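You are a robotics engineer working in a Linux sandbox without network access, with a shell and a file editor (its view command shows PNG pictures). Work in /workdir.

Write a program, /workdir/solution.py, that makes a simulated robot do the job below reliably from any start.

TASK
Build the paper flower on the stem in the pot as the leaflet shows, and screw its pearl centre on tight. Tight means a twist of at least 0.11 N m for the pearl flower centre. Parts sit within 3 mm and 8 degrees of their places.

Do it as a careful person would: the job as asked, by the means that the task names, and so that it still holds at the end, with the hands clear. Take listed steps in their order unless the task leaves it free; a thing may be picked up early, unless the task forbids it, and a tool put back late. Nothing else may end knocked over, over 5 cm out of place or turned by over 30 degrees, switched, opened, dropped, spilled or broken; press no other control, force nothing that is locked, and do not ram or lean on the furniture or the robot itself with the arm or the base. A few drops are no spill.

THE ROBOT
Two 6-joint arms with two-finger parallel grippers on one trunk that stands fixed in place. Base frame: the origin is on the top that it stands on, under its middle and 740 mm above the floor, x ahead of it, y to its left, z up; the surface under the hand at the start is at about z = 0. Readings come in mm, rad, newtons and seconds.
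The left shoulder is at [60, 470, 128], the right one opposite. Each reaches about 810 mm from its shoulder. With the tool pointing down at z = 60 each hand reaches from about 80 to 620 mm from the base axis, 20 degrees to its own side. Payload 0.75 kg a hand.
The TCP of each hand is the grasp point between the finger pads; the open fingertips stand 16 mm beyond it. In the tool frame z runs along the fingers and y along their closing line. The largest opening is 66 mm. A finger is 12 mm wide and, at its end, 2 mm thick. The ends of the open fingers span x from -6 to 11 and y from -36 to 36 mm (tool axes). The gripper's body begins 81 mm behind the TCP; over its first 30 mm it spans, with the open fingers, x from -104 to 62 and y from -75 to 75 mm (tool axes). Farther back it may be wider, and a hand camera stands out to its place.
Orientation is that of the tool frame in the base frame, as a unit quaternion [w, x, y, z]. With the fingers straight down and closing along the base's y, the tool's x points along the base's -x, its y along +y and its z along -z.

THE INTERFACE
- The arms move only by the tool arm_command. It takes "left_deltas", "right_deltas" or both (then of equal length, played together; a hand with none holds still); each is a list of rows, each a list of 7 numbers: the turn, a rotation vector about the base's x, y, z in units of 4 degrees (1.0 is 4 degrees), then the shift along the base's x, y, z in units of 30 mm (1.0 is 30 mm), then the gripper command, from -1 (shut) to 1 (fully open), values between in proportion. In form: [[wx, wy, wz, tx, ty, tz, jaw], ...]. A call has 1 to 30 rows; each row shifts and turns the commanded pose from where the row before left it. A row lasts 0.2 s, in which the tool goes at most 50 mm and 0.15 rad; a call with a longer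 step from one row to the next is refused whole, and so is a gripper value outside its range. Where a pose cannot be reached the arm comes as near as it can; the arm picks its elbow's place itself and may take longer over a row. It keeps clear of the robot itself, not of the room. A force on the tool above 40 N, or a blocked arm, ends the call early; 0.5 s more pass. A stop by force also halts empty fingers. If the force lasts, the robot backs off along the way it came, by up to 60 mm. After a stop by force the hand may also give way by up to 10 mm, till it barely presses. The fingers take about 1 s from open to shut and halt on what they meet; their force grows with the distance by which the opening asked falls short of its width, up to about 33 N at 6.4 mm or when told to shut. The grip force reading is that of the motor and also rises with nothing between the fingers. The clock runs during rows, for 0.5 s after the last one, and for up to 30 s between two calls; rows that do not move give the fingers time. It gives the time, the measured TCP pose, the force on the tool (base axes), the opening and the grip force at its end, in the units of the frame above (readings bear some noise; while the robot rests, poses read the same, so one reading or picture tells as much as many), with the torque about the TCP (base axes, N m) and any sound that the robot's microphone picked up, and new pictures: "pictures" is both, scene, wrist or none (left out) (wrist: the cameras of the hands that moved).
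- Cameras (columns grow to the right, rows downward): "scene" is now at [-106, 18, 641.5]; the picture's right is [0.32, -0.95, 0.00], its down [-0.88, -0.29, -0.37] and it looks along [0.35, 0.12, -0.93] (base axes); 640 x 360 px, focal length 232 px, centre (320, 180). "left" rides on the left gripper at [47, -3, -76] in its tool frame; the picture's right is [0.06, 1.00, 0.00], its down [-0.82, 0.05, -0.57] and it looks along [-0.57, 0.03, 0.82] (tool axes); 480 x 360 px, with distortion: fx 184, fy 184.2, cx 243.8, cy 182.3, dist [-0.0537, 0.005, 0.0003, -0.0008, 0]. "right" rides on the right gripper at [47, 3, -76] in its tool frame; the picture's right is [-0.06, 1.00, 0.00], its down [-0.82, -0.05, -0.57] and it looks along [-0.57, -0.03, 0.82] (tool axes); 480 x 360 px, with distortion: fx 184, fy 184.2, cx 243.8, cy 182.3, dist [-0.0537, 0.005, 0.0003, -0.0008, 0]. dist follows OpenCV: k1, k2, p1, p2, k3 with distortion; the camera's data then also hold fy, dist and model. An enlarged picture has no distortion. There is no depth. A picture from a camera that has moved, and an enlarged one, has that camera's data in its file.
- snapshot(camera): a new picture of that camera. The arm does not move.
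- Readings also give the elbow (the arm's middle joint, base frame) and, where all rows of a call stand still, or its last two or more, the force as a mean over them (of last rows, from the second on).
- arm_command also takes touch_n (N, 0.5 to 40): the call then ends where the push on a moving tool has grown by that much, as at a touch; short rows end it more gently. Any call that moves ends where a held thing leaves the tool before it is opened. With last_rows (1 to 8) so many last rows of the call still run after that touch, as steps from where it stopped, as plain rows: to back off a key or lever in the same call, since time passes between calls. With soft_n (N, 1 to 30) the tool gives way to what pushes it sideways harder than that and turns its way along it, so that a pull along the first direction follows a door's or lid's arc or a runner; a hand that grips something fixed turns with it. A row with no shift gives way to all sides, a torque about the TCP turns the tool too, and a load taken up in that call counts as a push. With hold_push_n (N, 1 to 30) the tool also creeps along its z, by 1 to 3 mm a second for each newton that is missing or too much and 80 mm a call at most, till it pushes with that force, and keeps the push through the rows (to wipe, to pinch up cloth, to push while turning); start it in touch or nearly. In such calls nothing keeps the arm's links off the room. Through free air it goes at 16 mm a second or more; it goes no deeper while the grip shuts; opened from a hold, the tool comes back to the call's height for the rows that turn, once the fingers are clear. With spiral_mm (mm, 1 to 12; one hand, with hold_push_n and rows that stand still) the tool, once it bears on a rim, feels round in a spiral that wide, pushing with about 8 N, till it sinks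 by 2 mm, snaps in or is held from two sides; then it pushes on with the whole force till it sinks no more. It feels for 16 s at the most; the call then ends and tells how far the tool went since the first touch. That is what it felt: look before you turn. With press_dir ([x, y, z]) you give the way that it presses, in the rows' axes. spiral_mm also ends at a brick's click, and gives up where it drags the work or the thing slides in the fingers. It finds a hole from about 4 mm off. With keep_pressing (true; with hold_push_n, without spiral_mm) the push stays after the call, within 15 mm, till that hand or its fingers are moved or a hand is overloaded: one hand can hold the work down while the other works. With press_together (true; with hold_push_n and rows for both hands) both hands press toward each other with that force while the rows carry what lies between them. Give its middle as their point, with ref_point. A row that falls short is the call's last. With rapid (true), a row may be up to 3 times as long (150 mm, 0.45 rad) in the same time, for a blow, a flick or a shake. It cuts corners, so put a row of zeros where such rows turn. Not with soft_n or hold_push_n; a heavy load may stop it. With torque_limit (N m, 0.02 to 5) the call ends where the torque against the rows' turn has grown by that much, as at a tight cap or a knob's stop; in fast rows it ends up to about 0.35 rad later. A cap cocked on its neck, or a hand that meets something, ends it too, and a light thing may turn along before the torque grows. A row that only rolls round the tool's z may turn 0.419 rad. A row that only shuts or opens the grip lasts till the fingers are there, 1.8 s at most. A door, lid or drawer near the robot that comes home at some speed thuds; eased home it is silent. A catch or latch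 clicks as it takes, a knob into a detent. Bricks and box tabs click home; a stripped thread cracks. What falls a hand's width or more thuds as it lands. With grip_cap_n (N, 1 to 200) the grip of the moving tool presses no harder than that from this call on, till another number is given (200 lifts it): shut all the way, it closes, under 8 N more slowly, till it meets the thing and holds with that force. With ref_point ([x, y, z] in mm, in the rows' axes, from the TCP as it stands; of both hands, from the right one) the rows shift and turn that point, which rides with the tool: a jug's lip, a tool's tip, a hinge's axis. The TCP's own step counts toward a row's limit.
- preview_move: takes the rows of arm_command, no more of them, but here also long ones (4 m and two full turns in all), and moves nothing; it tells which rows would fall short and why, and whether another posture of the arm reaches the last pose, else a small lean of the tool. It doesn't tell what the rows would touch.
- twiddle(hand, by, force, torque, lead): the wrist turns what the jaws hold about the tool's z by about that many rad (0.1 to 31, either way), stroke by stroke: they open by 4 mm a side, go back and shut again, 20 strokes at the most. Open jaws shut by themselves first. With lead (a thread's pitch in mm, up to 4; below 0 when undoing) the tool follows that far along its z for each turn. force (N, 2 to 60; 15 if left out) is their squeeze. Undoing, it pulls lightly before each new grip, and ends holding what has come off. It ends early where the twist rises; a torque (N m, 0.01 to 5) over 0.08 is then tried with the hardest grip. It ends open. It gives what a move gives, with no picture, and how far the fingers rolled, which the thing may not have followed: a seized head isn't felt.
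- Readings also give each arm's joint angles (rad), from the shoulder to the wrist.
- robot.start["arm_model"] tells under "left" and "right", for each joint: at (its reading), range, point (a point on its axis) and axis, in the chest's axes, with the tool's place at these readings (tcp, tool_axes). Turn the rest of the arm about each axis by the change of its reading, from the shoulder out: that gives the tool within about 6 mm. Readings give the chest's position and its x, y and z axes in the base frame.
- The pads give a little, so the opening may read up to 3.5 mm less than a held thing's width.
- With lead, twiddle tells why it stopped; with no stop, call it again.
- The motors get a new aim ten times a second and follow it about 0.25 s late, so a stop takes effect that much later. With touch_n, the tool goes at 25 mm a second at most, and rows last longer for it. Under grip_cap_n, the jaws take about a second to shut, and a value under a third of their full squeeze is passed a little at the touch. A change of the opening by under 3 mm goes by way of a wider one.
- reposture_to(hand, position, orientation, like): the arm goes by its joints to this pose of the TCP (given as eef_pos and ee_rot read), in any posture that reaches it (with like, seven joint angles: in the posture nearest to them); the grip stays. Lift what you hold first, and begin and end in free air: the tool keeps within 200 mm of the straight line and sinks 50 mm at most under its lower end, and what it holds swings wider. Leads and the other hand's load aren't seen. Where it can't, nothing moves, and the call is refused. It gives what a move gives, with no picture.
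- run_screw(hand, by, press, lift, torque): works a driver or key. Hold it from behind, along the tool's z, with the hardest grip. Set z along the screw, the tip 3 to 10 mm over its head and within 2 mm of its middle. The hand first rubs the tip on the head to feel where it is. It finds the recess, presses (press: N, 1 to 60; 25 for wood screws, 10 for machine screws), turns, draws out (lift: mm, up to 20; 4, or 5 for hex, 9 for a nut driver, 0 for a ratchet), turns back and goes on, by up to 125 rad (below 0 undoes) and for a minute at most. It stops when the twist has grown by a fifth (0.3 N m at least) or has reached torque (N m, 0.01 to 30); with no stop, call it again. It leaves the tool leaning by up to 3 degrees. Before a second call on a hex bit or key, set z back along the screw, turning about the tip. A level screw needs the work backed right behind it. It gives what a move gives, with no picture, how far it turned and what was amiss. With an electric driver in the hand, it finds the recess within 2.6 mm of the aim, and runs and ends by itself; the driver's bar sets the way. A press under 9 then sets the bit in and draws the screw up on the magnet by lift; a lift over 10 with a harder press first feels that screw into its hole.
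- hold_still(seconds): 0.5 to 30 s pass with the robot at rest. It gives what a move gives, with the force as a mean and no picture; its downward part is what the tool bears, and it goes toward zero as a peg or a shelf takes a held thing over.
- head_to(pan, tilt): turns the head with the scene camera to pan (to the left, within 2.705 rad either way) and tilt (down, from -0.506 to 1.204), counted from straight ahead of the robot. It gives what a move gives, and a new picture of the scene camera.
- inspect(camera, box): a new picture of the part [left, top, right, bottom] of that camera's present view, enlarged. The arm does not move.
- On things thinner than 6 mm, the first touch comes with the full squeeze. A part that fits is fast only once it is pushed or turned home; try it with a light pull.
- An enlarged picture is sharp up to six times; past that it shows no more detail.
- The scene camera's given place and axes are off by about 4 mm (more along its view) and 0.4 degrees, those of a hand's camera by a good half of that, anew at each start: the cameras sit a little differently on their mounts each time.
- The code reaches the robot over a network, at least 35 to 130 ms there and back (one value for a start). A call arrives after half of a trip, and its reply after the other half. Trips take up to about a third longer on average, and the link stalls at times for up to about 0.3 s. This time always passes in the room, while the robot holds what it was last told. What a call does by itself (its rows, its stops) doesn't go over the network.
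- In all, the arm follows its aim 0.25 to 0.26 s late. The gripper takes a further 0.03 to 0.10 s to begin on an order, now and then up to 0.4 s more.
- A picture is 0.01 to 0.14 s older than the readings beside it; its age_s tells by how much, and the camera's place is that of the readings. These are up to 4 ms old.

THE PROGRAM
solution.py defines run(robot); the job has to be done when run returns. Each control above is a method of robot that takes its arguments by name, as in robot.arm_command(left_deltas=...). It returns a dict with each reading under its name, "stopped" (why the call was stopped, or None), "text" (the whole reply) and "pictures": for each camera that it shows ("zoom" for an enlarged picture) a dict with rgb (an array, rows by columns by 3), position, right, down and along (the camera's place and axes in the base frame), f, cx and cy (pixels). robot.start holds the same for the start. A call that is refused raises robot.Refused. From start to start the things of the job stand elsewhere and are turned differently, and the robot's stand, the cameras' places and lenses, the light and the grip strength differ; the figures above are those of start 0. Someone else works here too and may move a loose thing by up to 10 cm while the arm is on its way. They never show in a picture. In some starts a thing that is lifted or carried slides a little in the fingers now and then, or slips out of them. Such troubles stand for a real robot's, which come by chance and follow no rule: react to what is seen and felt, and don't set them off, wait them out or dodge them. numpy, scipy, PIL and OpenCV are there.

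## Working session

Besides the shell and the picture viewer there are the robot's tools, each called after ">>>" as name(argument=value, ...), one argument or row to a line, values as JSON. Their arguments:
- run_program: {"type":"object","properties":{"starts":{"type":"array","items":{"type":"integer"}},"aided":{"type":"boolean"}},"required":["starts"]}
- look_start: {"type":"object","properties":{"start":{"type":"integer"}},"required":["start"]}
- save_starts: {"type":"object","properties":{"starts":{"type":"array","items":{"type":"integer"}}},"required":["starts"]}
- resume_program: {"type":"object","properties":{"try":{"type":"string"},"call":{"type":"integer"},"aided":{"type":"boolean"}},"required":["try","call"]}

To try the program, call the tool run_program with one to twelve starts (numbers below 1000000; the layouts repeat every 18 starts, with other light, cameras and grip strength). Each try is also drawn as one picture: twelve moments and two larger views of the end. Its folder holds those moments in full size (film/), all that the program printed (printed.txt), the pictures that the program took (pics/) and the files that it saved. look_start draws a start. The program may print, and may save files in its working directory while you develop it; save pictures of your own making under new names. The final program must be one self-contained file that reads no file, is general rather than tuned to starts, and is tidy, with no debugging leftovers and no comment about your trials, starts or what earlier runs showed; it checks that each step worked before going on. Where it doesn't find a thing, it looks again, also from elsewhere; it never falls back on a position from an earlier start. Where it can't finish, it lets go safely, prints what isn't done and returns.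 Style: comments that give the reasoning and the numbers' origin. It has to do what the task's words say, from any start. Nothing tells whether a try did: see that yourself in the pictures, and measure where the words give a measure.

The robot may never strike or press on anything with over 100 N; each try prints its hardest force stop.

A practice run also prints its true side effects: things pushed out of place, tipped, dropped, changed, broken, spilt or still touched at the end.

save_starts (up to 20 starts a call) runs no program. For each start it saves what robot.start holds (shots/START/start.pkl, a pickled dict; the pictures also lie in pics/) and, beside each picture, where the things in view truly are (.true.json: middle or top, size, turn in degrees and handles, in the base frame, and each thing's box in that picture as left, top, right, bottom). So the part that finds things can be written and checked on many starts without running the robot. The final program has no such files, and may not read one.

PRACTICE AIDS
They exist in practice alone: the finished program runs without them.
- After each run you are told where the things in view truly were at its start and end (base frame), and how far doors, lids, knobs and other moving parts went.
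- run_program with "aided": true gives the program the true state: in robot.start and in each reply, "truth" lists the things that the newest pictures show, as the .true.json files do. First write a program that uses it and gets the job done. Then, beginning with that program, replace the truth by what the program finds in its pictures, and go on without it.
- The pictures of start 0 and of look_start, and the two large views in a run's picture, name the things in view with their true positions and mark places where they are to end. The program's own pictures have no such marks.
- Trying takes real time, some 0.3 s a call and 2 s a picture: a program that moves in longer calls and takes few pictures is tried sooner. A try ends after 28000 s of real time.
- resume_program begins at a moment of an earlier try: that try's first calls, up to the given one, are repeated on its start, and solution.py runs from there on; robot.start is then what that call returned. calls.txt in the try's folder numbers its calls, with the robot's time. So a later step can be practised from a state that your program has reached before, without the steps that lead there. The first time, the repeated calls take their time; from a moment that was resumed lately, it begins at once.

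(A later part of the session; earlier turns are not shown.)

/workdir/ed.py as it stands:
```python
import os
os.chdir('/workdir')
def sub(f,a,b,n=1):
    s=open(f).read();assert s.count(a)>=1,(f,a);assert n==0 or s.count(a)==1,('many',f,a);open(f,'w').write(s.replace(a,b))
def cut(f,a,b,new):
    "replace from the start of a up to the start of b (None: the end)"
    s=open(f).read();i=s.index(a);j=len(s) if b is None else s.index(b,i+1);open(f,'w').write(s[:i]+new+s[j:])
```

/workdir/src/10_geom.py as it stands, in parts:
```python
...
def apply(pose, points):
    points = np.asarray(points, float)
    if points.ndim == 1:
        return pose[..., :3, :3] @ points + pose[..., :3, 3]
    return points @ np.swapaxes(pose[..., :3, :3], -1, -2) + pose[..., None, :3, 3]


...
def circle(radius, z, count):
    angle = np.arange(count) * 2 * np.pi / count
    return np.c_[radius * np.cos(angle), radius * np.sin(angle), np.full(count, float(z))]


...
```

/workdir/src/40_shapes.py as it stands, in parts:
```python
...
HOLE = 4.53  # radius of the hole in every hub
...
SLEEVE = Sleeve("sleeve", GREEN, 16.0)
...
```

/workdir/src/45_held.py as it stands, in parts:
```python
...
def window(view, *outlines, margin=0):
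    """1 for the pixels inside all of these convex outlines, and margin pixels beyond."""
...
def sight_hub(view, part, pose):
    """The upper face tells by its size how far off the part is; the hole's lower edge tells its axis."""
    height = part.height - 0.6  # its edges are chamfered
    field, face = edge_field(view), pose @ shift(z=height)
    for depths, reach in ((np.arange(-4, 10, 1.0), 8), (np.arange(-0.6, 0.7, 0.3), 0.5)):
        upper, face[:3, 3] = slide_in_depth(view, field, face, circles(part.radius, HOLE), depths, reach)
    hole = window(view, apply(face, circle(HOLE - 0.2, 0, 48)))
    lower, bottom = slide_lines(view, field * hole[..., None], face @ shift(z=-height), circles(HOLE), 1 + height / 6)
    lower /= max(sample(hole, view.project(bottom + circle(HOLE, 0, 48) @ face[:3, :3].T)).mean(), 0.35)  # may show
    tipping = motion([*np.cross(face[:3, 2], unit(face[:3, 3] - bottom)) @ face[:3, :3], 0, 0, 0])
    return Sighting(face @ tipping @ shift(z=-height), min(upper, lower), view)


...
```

```bash
cd /workdir && cat src/60_job.py
```

```text
# ------------------------------------------------------------------------------------------------
# Taking parts up and setting them down
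# ------------------------------------------------------------------------------------------------

PINCH = np.array([2.5, 0, 16])  # the point of the fingers' ends through which a held part's axis runs
HEADINGS = np.arange(60) * 6 * DEG  # 6 degrees divide the symmetry of every part
HOVER = STEM_TOP + 30  # parts are carried at this height, above all that can be moved
CRAMPED = 190.0  # within this distance of the stem, the flower may be in a hand's way
NO_WAY = -999.0  # the merit of a posture that will not do

Grip = namedtuple("Grip", "arm hold")  # hold: the part's pose in tool axes


def hold_of(part, lean, spin):
    """The part's pose in the hand. With a lean of 26 degrees the hand's camera looks down its hole."""
    low_corner = 28.0 if part is SLEEVE else 3.0  # the petals spring from the lowest 2 mm of a hub
    pinch = PINCH if lean else FINGERTIPS  # held straight, the part lies on the axis of the last joint
    return shift(*pinch) @ turn(1, np.pi - lean) @ turn(2, spin) @ shift(z=-low_corner - 4.5 * abs(np.sin(lean)))


def holds_of(part, lean):
    """All holds with that lean. The pearl is taken by two of its flats."""
    return hold_of(part, lean, HEADINGS[::5] if part is PEARL else HEADINGS)


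def best_of(choices, trouble):
    """Of tuples that begin with a merit, the rest of the best."""
    merit, *choice = max(choices, key=lambda choice: choice[0], default=[NO_WAY])
    if merit < NO_WAY / 2:
        raise Setback(trouble)
    return choice


def merits(arm, tools, part, ignore):
    """Millimetres of clearance up to 25, and up to 10 more for room in the joints; under 4 mm will not do.
    Each mishap in a like posture takes 10 off, so that the next attempt is made another way."""
    q = arm.joints_for(tools)
    gap = arm.clearance(q, 2 * (part.radius + EASE), NO_LOAD, (*HANDS, *ignore), floor=False)
    merit = np.minimum(gap, 25) + 25 * np.minimum(arm.reserve(q), 0.4) - abs(q[..., 5]) / 2
    mishaps = sum(abs(q - posture).max(-1) < 0.5 for posture in arm.mishaps)
    return np.where(gap > 4, merit - 10 * mishaps, NO_WAY)


class Handling:
    def __init__(self, robot):
        self.calibration, self.room = Calibration(robot.start), Room()
        self.arms = [Arm(robot, hand, self.calibration, self.room) for hand in HANDS]
        self.eyes = Eyes(robot, self.calibration, self.room)
        self.survey = Survey(self.eyes, self.calibration, self.room)

    def bench_merits(self, arm, part, tools):
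        """How well the hand can come down to these poses, with both fingertips level and above the bench."""
        merit = np.min([merits(arm, shift(z=z) @ tools, part, (part,)) for z in (0, 30, 70)], 0)
        corners = apply(tools, list(itertools.product((-2, 9), np.array([-1, 1]) * (part.radius + EASE), [16])))
        lowest = (corners[..., 2] - self.calibration.floor(corners, 1.0)).min(-1)
        return merit + 5 * np.minimum(lowest, 0) - 20 * abs(tools[..., 2, 1])

    def reach(self, part, pose, grip, views=()):
        """Bring the open fingers round the part, and give its pose. There are two looks on the way down,
        at the angle of the grasp, so that what errors are left cancel."""
        arm, hold = grip
        arm.opening = FULL_OPENING
        arm.travel(arm.joints_for(shift(z=32 if part in self.survey.stack else 70) @ pose @ inverse(hold)))
        for height, radius in ((22, part.span + 20), (0, 30)):
            view = self.eyes.zoom_on(arm.hand, apply(pose, part.middle), radius)
            views = (view, *views)
            if part is PEARL and tilt_of(pose) < FALLEN:
                near = fit = sight_pearl(view, pose, 12)
            else:
                near = recognise(view, part, [pose], 12, [0.03, 0.03, 0.1, 3, 3, 3])
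                fit = fit_outline(views, part, near.pose, LOOSE)
            if near.quality < SURE or fit.quality < SURE:
                raise Setback(f"the {part.name} is not where it was")
            spin = yaw_of(inverse(pose) @ fit.pose)  # as far as the part looks the same, the hand need not follow that
            pose = fit.pose @ turn(2, wrap(spin, 2 * np.pi / part.fold) - spin)
            arm.opening = 2 * (part.radius + EASE + height / 2)
            arm.glide(shift(z=height) @ pose @ inverse(hold), 4 + height / 3)
        return pose

    def grasp(self, part, pose, grip):
        arm, hold = grip
        target = apply(pose @ inverse(hold), PINCH)
        if norm(apply(arm.tool, PINCH) - target) > 4:
            arm.glide(pose @ inverse(hold), 4)
        for _ in range(2):  # steering a leaning hand also lifts it a little
            arm.feed(PINCH, target + UP, 3)
            arm.settle(PINCH, target, 0.8)
        hold = inverse(arm.tool) @ pose
        hold[1, 3] -= apply(hold, part.middle)[1]  # the fingers centre it
        arm.held, arm.hold = part, hold
        arm.set_opening(0)
        arm.check_grip()

    def pick(self, part, sighting, grip):
        self.grasp(part, self.reach(part, sighting.pose, grip, [sighting.view]), grip)
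        del self.room.things[part]
        grip.arm.rise(HOVER)
        grip.arm.check_grip()

    def free_spots(self, part, arm, hold):
        """Upright poses on even ground, well away from the flower and in the head's sight, with their merits.
        The best lie 400 mm from the shoulder that is nearer to the pot."""
        spots = np.array(list(itertools.product(range(130, 500, 40), range(-400, 400, 40), [0.0])))
        spots[:, 2] = self.calibration.floor(spots, 20)
        spots = spots[(spots[:, 2] == self.calibration.floor(spots, -20)) & (norm(spots - self.survey.pot, axis=1) > CRAMPED)]
        sight_lines = spots[:, None] + unit(self.eyes.wide["scene"].eye - spots)[:, None] * np.arange(0, 300, 30)[:, None]
        spots = spots[self.room.gap(np.insert(sight_lines, 3, part.span, -1), (part, *HANDS)) > 20]
        poses = (shift(*spots.T)[:, None] @ turn(2, HEADINGS[::5])).reshape(-1, 4, 4)
        shoulder = min((other.chain.shoulder for other in self.arms), key=lambda point: norm(point - self.survey.pot))
        detour = abs(norm(poses[:, :3, 3] - shoulder, axis=1) - 400)
        return zip(self.bench_merits(arm, part, poses @ inverse(hold)) - detour / 20, poses)

    def put_down(self, arm):
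        part = arm.held
        pose, = best_of(self.free_spots(part, arm, arm.hold), f"there is no room to put the {part.name} down")
        tool = pose @ inverse(arm.hold)
        arm.travel(arm.joints_for(shift(z=50) @ tool))
        arm.glide(shift(z=10) @ tool, 6)
        arm.feed(PINCH, apply(tool, PINCH) - UP, 3)
        arm.release()
        self.survey.note_part(part, pose)
        arm.rise(120)

    def bench_grips(self, part, pose):
        """Ways (merit, grip, the part's pose) to take a part so that it can be stood up. One that lies on its side is
        taken with the hand leaning halfway and the fingertips below its middle; the sleeve may stand on either end."""
        fallen = tilt_of(pose) > FALLEN
        poses = [pose, pose @ shift(z=part.height) @ turn(0, np.pi)] if fallen and part is SLEEVE else [pose]
        leans = (-60, -45, -30, 35, 48) if fallen else range(-42, 43, 6)
        for arm, lean, either in itertools.product(self.arms, leans, poses):
            holds = shift(z=-5 * fallen) @ holds_of(part, lean * DEG)
            merit = self.bench_merits(arm, part, either @ inverse(holds))
            yield merit.max(), Grip(arm, holds[merit.argmax()]), either

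    def set_aside(self, part, sighting):
        """Stand a part upright in a free spot."""
        choices = [(merit + max((spot[0] for spot in self.free_spots(part, *grip)), default=NO_WAY), grip, pose)
                   for merit, grip, pose in self.bench_grips(part, sighting.pose) if merit > NO_WAY / 2]
        grip, pose = best_of(choices, f"no hand can take the {part.name} as it lies")
        self.pick(part, sighting._replace(pose=pose), grip)
        self.put_down(grip.arm)
        self.survey.stand_back()

    def make_room(self, ring):
        """Set aside the parts that no hand could well get at once this wide ring is on the stem."""
        survey = self.survey
        for part in PARTS[PARTS.index(ring) + 1:]:
            if part in survey.places and norm(survey.places[part] - survey.pot) < CRAMPED:
                sighting, best = survey.find_part(part), []
                for coming in ([ring], []):
                    survey.note_pot(survey.pot, coming)
                    best.append(max(merit for merit, _, _ in self.bench_grips(part, sighting.pose)))
                if best[0] < min(best[1] - 3, 20):
                    self.set_aside(part, sighting)

    def sight_held(self, arm):
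        """The part's pose in the hand as it is now: it may have slid."""
        arm.rest()
        arm.check_grip()
        part, pose = arm.held, arm.tool @ arm.hold
        view = self.eyes.zoom_on(arm.hand, apply(pose, UP * part.height), part.radius + (8 if part is PEARL else 5))
        hub = sight_pearl(view, pose, 8) if part is PEARL else sight_hub(view, part, pose)
        if hub.quality < 0.45:
            raise Setback(f"the {part.name} has shifted in the fingers")
        arm.hold = inverse(arm.tool) @ hub.pose
        return hub

    def sight_petals(self, arm):
        """A held ring may also have turned in the fingers."""
        pose = arm.tool @ arm.hold
        view = self.eyes.zoom_on(arm.hand, pose[:3, 3], arm.held.span + 10)
        guesses = list(pose @ turn(2, np.arange(-21, 22, 3) * DEG))
        petals = recognise(view, Covered(arm.held), guesses, 2, [0.01, 0.01, 0.2, 0.3, 0.3, 1])
        if petals.quality > SURE:
            arm.hold = arm.hold @ turn(2, yaw_of(inverse(pose) @ petals.pose))


# ------------------------------------------------------------------------------------------------
# Putting parts on the stem
# ------------------------------------------------------------------------------------------------

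# Turn of each ring's first petal from the first leaf, as the leaflet's steps and its view from above show.
TURNS = {CALYX: 59 * DEG, PURPLE: 30 * DEG, PINK: 0.0, WHITE: 0.0}
LEANS = np.array([26, 32, 18, 38]) * DEG  # of the hand against a held part's axis, best first
SLEEVE_LEANS = np.array([26, 29, 23]) * DEG  # beyond these, the camera does not see through its long hole
PEARL_LEANS = np.array([0, -10, -18, -26, -34, -42]) * DEG  # the farther the pot, the more the hand has to lean


class Threading(Handling):
    def __init__(self, robot):
        super().__init__(robot)
        self.offsets = {hand: np.zeros(3) for hand in HANDS}  # where each hand saw the stem, less where the head did

    def stem_for(self, arm):
        """The foot of the stem's axis, as this hand has to aim for it."""
        return self.survey.pot + self.offsets[arm.hand]

    def yaws_for(self, part):
        if part in TURNS:
            return self.survey.leaf_yaw + TURNS[part] + np.arange(part.fold) * 2 * np.pi / part.fold
        return HEADINGS[::2]

    def tool_for(self, arm, yaw, z):
        """The tool's pose with its part on the stem's axis."""
        return shift(*self.stem_for(arm) + UP * z) @ turn(2, yaw) @ inverse(arm.hold)

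    def stem_merits(self, arm, part, holds):
        """For each hold and each yaw that the leaflet allows, how well the arm can thread the part."""
        tools = shift(*self.stem_for(arm)) @ turn(2, self.yaws_for(part)) @ inverse(holds)[..., None, :, :]
        return np.minimum(*(merits(arm, shift(z=z) @ tools, part, (POT, part)) for z in (HOVER, seat_of(part) + 10)))

    def choose_grip(self, part, pose, least):
        """The best grip for both picking a part up and threading it; None if it lacks the least merit."""
        choices = []
        leans, cost = {PEARL: (PEARL_LEANS, 20), SLEEVE: (SLEEVE_LEANS, 100)}.get(part, (LEANS, 50))
        for arm, lean in itertools.product(self.arms, leans):
            holds = holds_of(part, lean)
            merit = self.bench_merits(arm, part, pose @ inverse(holds)) + self.stem_merits(arm, part, holds).max(1)
            choices.append((merit.max() - cost * abs(lean - leans[0]), Grip(arm, holds[merit.argmax()])))
        merit, grip = max(choices, key=lambda choice: choice[0])
        return grip if merit > least and tilt_of(pose) < FALLEN else None

    def fetch(self, part):
        """The arm that holds the part, picking it up if need be. If it lies awkwardly, it is first set aside."""
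        for arm in self.arms:
            if arm.held is part:
                return arm
        for least_merit in (30, 0):
            sighting = self.survey.find_part(part)
            grip = self.choose_grip(part, sighting.pose, least_merit)
            if grip:
                self.pick(part, sighting, grip)
                return grip.arm
            self.set_aside(part, sighting)
        raise Setback(f"no hand can take the {part.name} to the stem")

    def bring_to_stem(self, arm):
        yaw, = best_of(zip(self.stem_merits(arm, arm.held, arm.hold), self.yaws_for(arm.held)),
                       f"the {arm.hand} hand does not reach the stem with this hold")
        arm.travel(arm.joints_for(self.tool_for(arm, yaw, HOVER)))
        arm.check_grip()
        return yaw

    def thread_on(self, arm, yaw):
        """Aim through the hole at the stem's end, and feed the part onto it."""
        part = arm.held
        self.sight_held(arm)
        if part in TURNS:
            self.sight_petals(arm)
        for _ in range(4):
            arm.glide(self.tool_for(arm, yaw, STEM_TOP + 8), 4)
            for tolerance in (1.0, 0.6):
                hub = self.sight_held(arm)
                foot = sight_tip(hub.view, part, hub.pose, self.survey.thread, self.stem_for(arm))
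                if foot is None:
                    raise Setback(f"the stem does not show through the {part.name}")
                self.offsets[arm.hand][:2] = (foot - self.survey.pot)[:2]
                arm.settle(arm.hold[:3, 3], foot, tolerance)
            if arm.feed(arm.hold[:3, 3], foot + UP * (STEM_TOP - 9), 7):
                return
        raise Setback(f"the {part.name} does not go onto the stem")

    def let_down(self, arm, yaw):
        """Lead the part down to its seat, or as far as the stem's end stays clear of the hand's camera."""
        lowest = STEM_TOP + 15 - norm(arm.hold[:3, 3] - self.calibration.mount(arm.hand)[:3, 3])
        arm.glide(self.tool_for(arm, yaw, max(seat_of(arm.held) + 2, lowest)), 6)
        arm.release()
        arm.glide(self.tool_for(arm, yaw, HOVER))

    def misturn(self, part, pose):
        return wrap(yaw_of(pose) - self.yaws_for(part)[0], 2 * np.pi / part.fold)

    def align(self, part, pose):
        """Take the topmost ring again, and turn it as the leaflet shows. It is held high on its hub:
        fingers that press on its petals would drag the rings below it round."""
        yaw, holds = yaw_of(pose) - self.misturn(part, pose), holds_of(part, LEANS[0]) @ shift(z=-3)
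        tools = np.array([pose, pose @ turn(2, yaw - yaw_of(pose))])[:, None] @ inverse(holds)
        grip, = best_of([(merit, Grip(arm, hold)) for arm in self.arms for merit, hold in zip(
            np.min([merits(arm, shift(z=z) @ tools, part, (POT,)) for z in (0, HOVER - seat_of(part))], (0, 1)), holds)],
            f"no hand can turn the {part.name}")
        pose = self.reach(part, pose, grip)
        self.offsets[grip.arm.hand][:2] = (pose[:3, 3] - self.survey.pot)[:2]
        self.grasp(part, upright(part, pose), grip)
        self.let_down(grip.arm, yaw)

    def sight_stem_end(self, arm, yaw):
        """The pearl has no hole to look through, so the hand looks past it on either side."""
        foot, views = self.stem_for(arm), []
        over = arm.joints_for(self.tool_for(arm, yaw, HOVER))
        for swing in (-0.05, 0.05):  # only the turret moves, so the two places are known well
            arm.free_move([over + np.eye(6)[0] * swing])
            arm.rest()
            views.append(self.eyes.zoom_on(arm.hand, foot + Thread.middle, 18))
        hub = triangulate(views, foot + UP * seat_of(PEARL), STAMENS.radius, 8)
        above = hub.pose[:3, 3] + UP * 11.8  # so far the stem stands out beyond the hub's edge
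        tip = triangulate(views, above, STEM_FLAT, 1.5)
        if hub.quality < 0.35 or max(hub.quality, tip.quality) < SURE:
            raise Setback("the stem's end is not where it was")
        self.offsets[arm.hand] = (tip.pose[:3, 3] if tip.quality > SURE else above) - UP * STEM_TOP - self.survey.pot

    def start_pearl(self, arm, yaw):
        """In its hole, the stem's end goes 4 mm deep before the thread begins."""
        for _ in range(4):
            self.sight_stem_end(arm, yaw)
            self.sight_held(arm)
            arm.glide(self.tool_for(arm, yaw, STEM_TOP + 20))
            arm.glide(self.tool_for(arm, yaw, STEM_TOP + 7), 4)
            arm.settle(arm.hold[:3, 3], self.stem_for(arm), 0.5)
            arm.feed(arm.hold[:3, 3], self.stem_for(arm) + UP * (STEM_TOP - 7), 5)
            if (arm.tool @ arm.hold)[2, 3] - self.stem_for(arm)[2] < STEM_TOP - 2.2:
                return
            arm.glide(self.tool_for(arm, yaw, HOVER))
        raise Setback("the pearl does not go onto the stem")
```

```bash
cd /workdir && cat src/70_screw.py src/80_job.py; cat b.sh l.sh r.sh; cat dev/full.py dev/rec.py dev/trace.py
```

```text
# ------------------------------------------------------------------------------------------------
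# Screwing the pearl on
# ------------------------------------------------------------------------------------------------

# Once the pearl is seated, the twist grows by 0.011 N m a degree. Two things tell that it is past TIGHT: the torque of
# the last joint, or that the pot turns along. Left alone the pot does so from 0.14 N m on; pressed down with 7 N,
# from 0.25. From about 0.3 N m on the pads ride over the pearl's corners, so turning any harder gains nothing.
TIGHT = 0.11
PITCH = 1.25  # the thread is M8

# A way to turn: the step between two checks, the longest stroke, the press (N),
# and the twist (N m) and the turn of the pot at either of which it ends.
Way = namedtuple("Way", "step longest press twist follow")
RUN_DOWN = Way(10 * DEG, 360 * DEG, 3.0, 0.02, 2.5 * DEG)
TIGHTEN = Way(4 * DEG, 28 * DEG, 7.0, TIGHT + 0.02, 3.5 * DEG)

Wrench = namedtuple("Wrench", "grip yaw swing")  # its strokes run from yaw + swing to yaw - swing


def arc(arm, tool, centre, angles):
    """Postures in which the tool is turned clockwise by these angles about the plumb line through centre."""
    return arm.joints_for(shift(*centre) @ turn(2, -angles) @ shift(*-centre) @ tool)


def room_to_turn(arm, tool, centre, sense=1, bend=0.3):
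    """How far the tool can be so turned, with the elbow bent by that much at least."""
    angles = np.arange(120) * 3 * DEG
    q = arc(arm, tool, centre, sense * angles)
    free = ((arm.clearance(q, 2 * (PEARL.radius + EASE), NO_LOAD, (POT, *HANDS)) > 10)
            & (arm.reserve(q) > 0.04) & (q[:, 2] - arm.chain.crank > bend))
    free[1:] &= abs(np.diff(q, axis=0)).max(1) < 1
    return angles[max(free.argmin() - 1, 0)]


class Screwing(Threading):
    def __init__(self, robot):
        super().__init__(robot)
        # Torques (N m) of the last joint while the pearl ran free; at first, the usual ones with a wide scatter.
        self.frictions = {hand: [-0.02, 0.04, 0.1] * 2 for hand in HANDS}

    def choose_wrench(self, centre):
        """Long strokes count, and a hand that leans little. A nearly straight elbow steers badly."""
        choices = []
        for arm, lean in itertools.product(self.arms, PEARL_LEANS):
            hold, (x, y, _) = hold_of(PEARL, lean, 0), centre - arm.chain.shoulder
            tool = shift(*centre) @ turn(2, np.arctan2(y, x)) @ inverse(hold)
            back, ahead = (room_to_turn(arm, tool, centre, sense, 0.55) for sense in (-1, 1))
            merit = back + ahead - 2 * abs(lean) + min(merits(arm, shift(z=32) @ tool, PEARL, (POT,)), 0)
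            wrench = Wrench(Grip(arm, hold), np.arctan2(y, x) + (back - ahead) / 2, (back + ahead) / 2)
            choices.append((merit if back + ahead > 60 * DEG else NO_WAY, wrench))
        return best_of(choices, "no hand can turn the pearl")[0]

    def turn_back(self, wrench, pose):
        """Swing the open hand back round the pearl, by a whole number of its twelve flats. Gives the pearl's pose."""
        (arm, hold), centre = wrench.grip, pose[:3, 3]
        angle = (wrench.swing - wrap(yaw_of(pose) - wrench.yaw)) // (30 * DEG) * 30 * DEG
        pose = pose @ turn(2, angle)
        arm.free_move(arc(arm, pose @ inverse(hold), centre, np.linspace(angle, 0, int(abs(angle) / 0.12) + 3)[1:]))
        arm.rest()
        sighting = sight_pearl(self.eyes.zoom_on(arm.hand, centre + UP * 12, 24), pose, 9)
        if sighting.quality < SURE:
            raise Setback("the pearl is not where it was")
        pose[:3, 3] = upright(PEARL, sighting.pose)[:3, 3]
        self.survey.note_pot(pose[:3, 3] - self.offsets[arm.hand])
        return pose

    def least_twist(self, arm, torques):
        """The least that the twist on the pearl can have been at these torques of the last joint:
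        their mean beyond its friction, less three standard errors. No single reading counts for more than 0.3 N m."""
        free = self.frictions[arm.hand]
        return np.minimum(torques - np.median(free), 0.3).mean() - 3 * np.std(free) / np.sqrt(len(torques))

    def stroke_path(self, arm, angle, way):
        """Waypoints, two to a step, that bear down on the held pearl and turn it clockwise by that angle."""
        point, tool = arm.hold[:3, 3], arm.tool
        angles = np.linspace(0, angle, 2 * int(angle / way.step + 0.9) + 1)
        if norm(point[:2]) < 2 and tilt_of(tool) > 176 * DEG:  # the last joint alone does it
            path = arm.q + np.outer(angles, np.eye(6)[5]) * arm.chain.sense
        else:
            path = arc(arm, tool, apply(tool, point), angles)
        return path - np.array([arm.rates(point, q)[:, 2] for q in path]) * way.press / STIFFNESS

    @staticmethod
    def drive(arm, path):
        if arm.follow(path):
            raise Setback("the hand was stopped while it turned the pearl")
        arm.check_grip()

    def drive_to_stop(self, arm, path, way):
        """Go step by step, feeling the twist and watching the pot. Tells whether the pearl resisted."""
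        self.drive(arm, path[:1])
        gravel, pot_turns, torques = self.survey.sight_gravel(), [0.0], []
        for step in path[1:].reshape(-1, 2, 6):
            self.drive(arm, step)
            torques.append(arm.roll_torque)
            pot_turns.append(self.survey.pot_turn(gravel, pot_turns[-1]))
            counts = range(1 if way is RUN_DOWN else 2, min(len(torques), 5) + 1)
            if (pot_turns[-1] - min(pot_turns[-5:]) > way.follow
                    or any(self.least_twist(arm, torques[-count:]) > way.twist for count in counts)):
                return True
        if way is RUN_DOWN:
            self.frictions[arm.hand] += torques
        return False

    def screw_on(self):
        """Run the pearl down its six turns of thread, then tighten it with a fresh grip."""
        centre = self.survey.pot + UP * (seat_of(PEARL) + 7)
        wrench, way = self.choose_wrench(centre), RUN_DOWN
        arm = wrench.grip.arm
        pose = upright(PEARL, self.reach(PEARL, shift(*centre + self.offsets[arm.hand]) @ turn(2, wrench.yaw), wrench.grip))
        for _ in range(60):
            pose = self.turn_back(wrench, pose)
            self.grasp(PEARL, pose, wrench.grip)
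            angle = min(wrench.swing + wrap(yaw_of(pose) - wrench.yaw), way.longest)
            path, resisted = self.stroke_path(arm, angle, way), False
            gap = pose[2, 3] - self.stem_for(arm)[2] - seat_of(PEARL)
            if way is RUN_DOWN and gap - PITCH * angle / (2 * np.pi) > 1.5:  # the camera errs by a millimetre at most
                self.drive(arm, path)
            else:
                resisted = self.drive_to_stop(arm, path, way)
            pose = pose @ turn(2, yaw_of(arm.tool @ arm.hold) - yaw_of(pose))
            if way is TIGHTEN:
                arm.rest()  # or the open fingers would sink onto the stamens
            arm.release()
            if resisted and way is TIGHTEN:
                return
            way = TIGHTEN if resisted else RUN_DOWN
        raise Setback("the pearl does not get tight")


# ------------------------------------------------------------------------------------------------
# The job
# ------------------------------------------------------------------------------------------------

MISTURN = 4.5 * DEG  # of the 8 degrees allowed; the rest is for the camera's error and the drag of tightening
ATTEMPTS = 9


class Job(Screwing):
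    def __init__(self, robot):
        super().__init__(robot)
        self.troubles = (Setback, robot.Refused, np.linalg.LinAlgError)
        self.tight = False

    def put_on(self, part):
        """One step of the leaflet. It can be begun again from wherever a setback has left it."""
        survey = self.survey
        if part not in survey.stack:
            arm = self.fetch(part)
            yaw = self.bring_to_stem(arm)
            if part is PEARL:
                self.start_pearl(arm, yaw)
                survey.stack.append(part)
                angle = room_to_turn(arm, arm.tool, (arm.tool @ arm.hold)[:3, 3])
                self.drive(arm, self.stroke_path(arm, angle, RUN_DOWN))  # the thread takes hold before the fingers let go
            else:
                self.thread_on(arm, yaw)
                survey.stack.append(part)
                self.let_down(arm, yaw)
        self.withdraw()
        pose = survey.check_stack()
        for _ in range(2):
            if part in TURNS and abs(self.misturn(part, pose)) > MISTURN:
                self.align(part, pose)
                self.withdraw()
                pose = survey.check_stack()
        if part is PEARL:
            self.screw_on()
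            self.tight = True

    def withdraw(self):
        """Let go of all but a part that is being carried, and clear the head's view."""
        for arm in self.arms:
            if arm.held and (arm.held in self.survey.stack or not arm.grips):
                arm.rest()
                arm.release()
            arm.rise(STEM_TOP + 70)
        self.survey.stand_back()

    def empty_hands(self):
        self.withdraw()
        for arm in self.arms:
            if arm.held:
                self.put_down(arm)
                self.survey.stand_back()

    def persist(self, step, *arguments):
        """After a setback, look at everything anew and try again; every second time with a fresh grip."""
        for attempt in range(ATTEMPTS):
            try:
                if attempt:
                    self.withdraw()
                    if self.survey.pot is not None:
                        self.survey.take_stock()
                    if attempt % 2 == 0:
                        self.empty_hands()
                return step(*arguments)
            except self.troubles as trouble:
                print(f"Setback: {trouble}.")
                for arm in self.arms:
                    arm.mishaps.append(arm.q)
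        raise Setback(f"{ATTEMPTS} attempts have failed")

    def build(self):
        self.persist(self.survey.calibrate)
        self.persist(self.survey.take_stock)
        for part in PARTS:
            if part in (LEAVES, PURPLE):
                self.persist(self.make_room, part)
            self.persist(self.put_on, part)
        self.persist(self.withdraw)
        self.survey.check_stack()

    def give_up(self):
        for part in PARTS[len(self.survey.stack):]:
            print(f"Not done: the {part.name} is not on the stem.")
        if not self.tight:
            print("Not done: the pearl is not screwed tight.")
        for _ in range(3):
            try:
                return self.empty_hands()
            except self.troubles as trouble:
                print(f"The hands are not clear yet: {trouble}.")


def run(robot):
    job = Job(robot)
    try:
        job.build()
        print("Done: all eight parts are on the stem, and the pearl is tight.")
    except Setback as trouble:
        print(f"Giving up: {trouble}.")
        job.give_up()
#!/bin/bash
cd /workdir; cat dev/rec.py src/*.py dev/trace.py dev/$1.py > solution.py; python -m py_compile solution.py; date
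#!/bin/bash
# trace of the newest runs
cd /workdir; n=$(ls runs | tail -1 | cut -d_ -f1)
for d in runs/${n}_*; do echo "== $d"; grep -E "${1:-.}" $d/trace.txt | cut -c1-${2:-230}; tail -4 $d/printed.txt; done
#!/bin/bash
# r.sh run state upto: build a resumed try
cd /workdir; (echo "STATE='/workdir/runs/$1/state_$2.pkl';UPTO=${3:-9}"; cat dev/${4:-res}.py) > dev/tx.py; ./b.sh tx; grep "STATE $2" runs/$1/trace.txt
def run(robot):
    robot=_R[0]=Rec(robot,3600);_run(robot)
import pickle as _pk, threading as _th, time as _tm, os as _os, sys as _sys, faulthandler as _fh
class Rec:
    """development only: logs every call; kills the try when it hangs"""
    def __init__(s,robot,limit=900):
        s._r=robot; s.start=robot.start; s.Refused=robot.Refused; s.f=open('log.pkl','wb'); s.n=0; s.t0=_tm.time(); s.limit=limit
        s._log('start',{},robot.start)
    def _log(s,name,kw,r):
        _fh.dump_traceback_later(150,exit=True,file=_sys.__stderr__)
        if _tm.time()-s.t0>s.limit: print('WATCHDOG',flush=True); _os._exit(3)
        d={k:v for k,v in r.items() if k!='pictures'}; d['wall']=_tm.time()-s.t0
        d['pictures']={c:{a:b for a,b in p.items() if a!='rgb'} for c,p in r.get('pictures',{}).items()}
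        _pk.dump((name,kw,d),s.f); s.f.flush(); s.last=r
    def __getattr__(s,name):
        fn=getattr(s._r,name)
        def w(**kw):
            r=fn(**kw); s.n+=1; s._log(name,kw,r); return r
        return w


# ---- development tracing ----
np.set_printoptions(precision=1,suppress=True,linewidth=200)
_TF=open('trace.txt','w');_R=[None];_N=[0]
def tr(*a):
    r=_R[0];_TF.write(f"[{r.n} {r.last.get('clock',0):.0f}s] "+' '.join(str(x) for x in a)+'\n');_TF.flush()
def _nm(s): return getattr(s,'name',type(s).__name__)
def _ps(p): return f"{p[:3,3]} ax{p[:2,2]/DEG} tilt {tilt_of(p)/DEG:.1f} yaw {yaw_of(p)/DEG:.1f}"
def _draw(v,shape,pose):
    im=(255*(v.rgb/255)**.8)[...,::-1].astype(np.uint8).copy()
    for l in outline_of(shape,pose,v):
        for p in np.clip(v.project(apply(pose,l.points)),-999,1999): cv2.circle(im,tuple(int(x) for x in np.round(p*16)),16,(0,0,255),-1,cv2.LINE_AA,4)
    _N[0]+=1;f=f'o{_N[0]:03d}';cv2.imwrite(f+'.jpg',im);return f
_fit,_rec,_in=fit_outline,recognise,[0]
def fit_outline(views,shape,*a,**k):
    s=_fit(views,shape,*a,**k)
    if not _in[0]: tr('  fit',len(views),views[0].camera,_nm(shape),f'q{s.quality:.2f}',_ps(s.pose),_draw(views[0],shape,s.pose))
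    return s
def recognise(view,shape,*a,**k):
    _in[0]=1;s=_rec(view,shape,*a,**k);_in[0]=0
    if _sys._getframe(2).f_code.co_name=='stroke' and s.quality>.35: return s
    tr('  rec',view.camera,_nm(shape),f'q{s.quality:.2f}',_ps(s.pose),_draw(view,shape,s.pose));return s
def _wrap(cls,name,post=None,pre=None):
    f=getattr(cls,name,None)
    if f is None: return
    def w(self,*a,**k):
        if pre: pre(self,*a,**k)
        r=f(self,*a,**k)
        if post: tr(name,post(self,r,*a,**k))
        return r
    setattr(cls,name,w)
def _hs(h): return f"{h[:3,3]} lean {np.arctan2(h[0,2],-h[2,2])/DEG:.1f} side {h[1,2]/DEG:.1f} spin {np.arctan2(h[1,0],h[1,1])/DEG:.1f}"
_si=Setback.__init__
def _sinit(s,*a): _si(s,*a);tr('SETBACK',*a)
Setback.__init__=_sinit
_wrap(Arm,'settle',lambda s,r,p,t,*a:f"miss {apply(s.tool,p)-t}")
_wrap(Arm,'glide',lambda s,r,t,*a,**k:f"{s.hand} to {t[:3,3]} miss {(s.tool-t)[:3,3]} F{_R[0].last.get(s.hand+'_force')}")
_wrap(Arm,'set_opening',lambda s,r,o,*a,**k:f"{o} -> {s.width} {_R[0].last[s.hand+'_grip_force']}N")
_wrap(Job,'choose_grip',lambda s,g,p,*a,**k:f"{p.name} {g.arm.hand} {_hs(g.hold)}" if g else None)
_wrap(Job,'pick',None,lambda s,p,si,g:tr("choose_grip pick",p.name,g.arm.hand,_hs(g.hold)) if _sys._getframe(2).f_code.co_name=="set_aside" else 0)
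_wrap(Job,'sight_petals',lambda s,r,arm:_hs(arm.hold))
_wrap(Job,'sight_held',lambda s,h,arm,*a,**k:f"q{h.quality:.2f} "+_hs(arm.hold)+f" o{_N[0]:03d}")
_NG=[]
def _ng(s,p,st): _NG.append(np.r_[apply(s.tool,p),-s.strain[1]*STIFFNESS[1]/s.rates(p,s.q)[1,2]])
_wrap(Arm,'nudge',None,_ng)
_wrap(Arm,'feed',lambda s,r,p,t,*a,**k:f"{r} "+' '.join('%.1f,%.1f,%.0f/%.0f'%tuple(x-np.r_[t[:2],STEM_TOP,0]) for x in _NG+[np.r_[apply(s.tool,p),0]]),lambda *a,**k:_NG.clear())
class _Hub:
    def __init__(s,p,extra=[]): s.p=p;s.extra=extra
    def lines(s,eye): return [rim(s.p.radius,s.p.height-.6,40,0,0),rim(HOLE,s.p.height-.6,10,0,0),rim(HOLE,0,30,0,0)]+s.extra
_sh,_st=sight_hub,sight_tip
def sight_hub(v,p,pose):
    s=_sh(v,p,pose);_draw(v,_Hub(p),s.pose)
    if s.quality<.5: tr('  hub',f'q{s.quality:.2f} o{_N[0]:03d}')
    return s
def sight_tip(v,p,pose,th,foot):
    f=_st(v,p,pose,th,foot)
    if f is not None:
        _N[0]-=1;_draw(v,_Hub(p,[Line(apply(inverse(pose),f+circle(3.8,196.4,12)),0,0,0)]),pose);tr('  tip',f,'moved',f-foot,'hub-tip',pose[:3,3]-f-UP*STEM_TOP)
    return f
def save(job,tag):
    c,s=job.calibration,job.survey;ix=lambda p:-1 if p is POT else PARTS.index(p)
    _pk.dump(dict(start={k:v for k,v in _R[0].start.items()},x=c.x,boards=c.boards,greys=c.greys,tips=c.fingertips,boxes=job.room.boxes,leaflet=job.room.leaflet,things={ix(p):v for p,v in job.room.things.items()},
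      stack=len(s.stack),places={ix(p):v for p,v in s.places.items()},pot=s.pot,yaw=s.leaf_yaw,notes=job.offsets,unc=s.uncovered,arms=[(a.q,a.aim,a.opening,a.width) for a in job.arms],read=job.eyes.wide['scene'].read),open(f'state_{tag}.pkl','wb'))
    tr('STATE',tag,'call',_R[0].n)
def restore(robot,f):
    d=_pk.load(open(f,'rb'));robot.start=d['start'];job=Job(robot);c,s=job.calibration,job.survey;th=PARTS+(POT,)
    c.x,c.boards,c.greys,c.fingertips,job.room.boxes,job.room.leaflet,s.pot,s.leaf_yaw,job.offsets=[d[k] for k in'x boards greys tips boxes leaflet pot yaw notes'.split()]
    job.room.things.update({th[i]:v for i,v in d['things'].items()});s.places.update({th[i]:v for i,v in d['places'].items()});s.stack+=PARTS[:d['stack']]
    for a,v in zip(job.arms,d['arms']): a.q,a.aim,a.opening,a.width=v;a.aim_weight=20
    job.eyes.wide['scene'].read=d['read'];s.uncovered=d.get('unc') or (s.leaf_yaw,s.sight_gravel());return job
_tri=triangulate
class _Ci:
    def __init__(s,r): s.r=r
    def lines(s,eye): return [rim(s.r,0,20,0,0)]
def triangulate(vs,c,r,reach):
    s=_tri(vs,c,r,reach);tr('  tri',r,f'q{s.quality:.2f}',s.pose[:3,3],*[_draw(v,_Ci(r),s.pose) for v in vs]);return s
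_sp=sight_pearl
def sight_pearl(v,pose,*a,**k):
    _in[0]=1;s=_sp(v,pose,*a,**k);_in[0]=0;tr('  pearl',f'q{s.quality:.2f}',_ps(s.pose),'moved',(s.pose-pose)[:3,3],_draw(v,PEARL,s.pose));return s
def T(job,tag,cam='scene'):
    job.eyes.zoom_on(cam,job.survey.pot+UP*195,40)
    tr('TRUTH',tag,'; '.join(f"{t['name'].split()[0]} {t['centre'][:2] if t['name'][:2] in('we','pe') else ''} z{t['foot_top_z'][0]} y{t['yaw']:.0f} t{t['tilt']}" for t in _R[0].last['truth'] if t['name'].split()[0] in('pearl','yellow','weighted','small','pink','large')))
def txt(r): return [l for l in r['text'].split('\n') if not l.startswith(('left','chest','head','right','clock'))]

_TW=[];_CP=[]
_pt=Survey.pot_turn
def _ptw(s,b,g):
    v=_pt(s,b,g);t={t['name'].split()[0]:t.get('yaw') for t in _LT};arm=[a for a in s.room.arms.values() if a.held is PEARL and PEARL in s.stack]
    if not arm: tr('  pot_turn',round(v/DEG,1),'guess',round(g/DEG,1));return v
    arm=arm[0];_CP.append((arm.tool@arm.hold)[:3,3])
    _TW.append('%.0f'%(100*arm.roll_torque)+('<%d>'%round(v/DEG) if v else '')+('r%d'%((t['pearl']-t['weighted'])%360) if 'pearl' in t and 'weighted' in t and (v or arm.roll_torque>.1) else ''))
    return v
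Survey.pot_turn=_ptw
def _pre(s,arm,*a,**k): _TW.clear();_CP[:]=[(arm.tool@arm.hold)[:3,3]]
def _post(s,r,arm,path,w):
    c=np.array(_CP)-_CP[0];f=s.frictions[arm.hand]
    return f"{arm.hand} p{w.press} {r} tot {_tot[0]:.0f} lo{c.min(0)} hi{c.max(0)} fr {np.median(f):.3f}/{np.std(f):.3f} w{arm.width} "+' '.join(_TW[-12:])
_wrap(Job,'drive_to_stop',_post,_pre)
_tot=[0]
def _sp2(s,arm,an,w): _tot[0]+=an/DEG
_wrap(Job,'stroke_path',None,_sp2)
_wrap(Job,'choose_wrench',lambda s,r,c,*a:f"{r[0].arm.hand} {_hs(r[0].hold)} back {(r[2]-r[1])/DEG:.0f}")
def _truth(): return '; '.join(f"{t['name'].split()[0][:4]}{t['centre'][:2] if t['name'][:2] in('we','pe') else ''} z{t['foot_top_z'][0]:.0f} y{t['yaw']:.0f} t{t['tilt']}" for t in _LT if t['name'].split()[0] in('pearl','weighted','small','pink','large'))
_LT=[];_zm=Eyes.zoom
def _zoom(s,*a): v=_zm(s,*a);_LT[:]=_R[0].last.get('truth',[]);return v
Eyes.zoom=_zoom
_wrap(Job,'turn_back',lambda s,r,*a:_truth())
_wrap(Job,'screw_on',lambda s,r,*a:(s.eyes.zoom_on('scene',s.survey.pot+UP*150,120),_truth())[1])
_wrap(Job,'grasp',lambda s,r,p,po,g:_hs(g.arm.hold)+f' w{g.arm.width}')
_po=Job.persist
def _pers(s,step,*a):
    if step.__name__=='put_on': save(s,len(s.survey.stack))
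    return _po(s,step,*a)
Job.persist=_pers
_wrap(Job,'screw_on',None,lambda s:save(s,8))
_wrap(Job,'misturn',lambda s,r,p,*a:f'{p.name} {r/DEG:.1f}')
_run=run
```

```bash
cd /workdir && cat > /tmp/e.py <<'E'
from ed import *
sub('src/45_held.py',"""    hole = window(view, apply(face, circle(HOLE - 0.2, 0, 48)))
""","""    margin = -0.2 if part is SLEEVE else 0.3  # the sleeve's far end is faint, and the near edge would outshine it
    hole = window(view, apply(face, circle(HOLE + margin, 0, 48)))
""")
E
cp /tmp/e.py e_.py; ./py e_.py; ./b.sh full; df -h /workdir | tail -1; du -sh runs; nproc
```

```text
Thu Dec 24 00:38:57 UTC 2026
/dev/vda        252G  3.3G   78G   4% /
1.8G	runs
2
```

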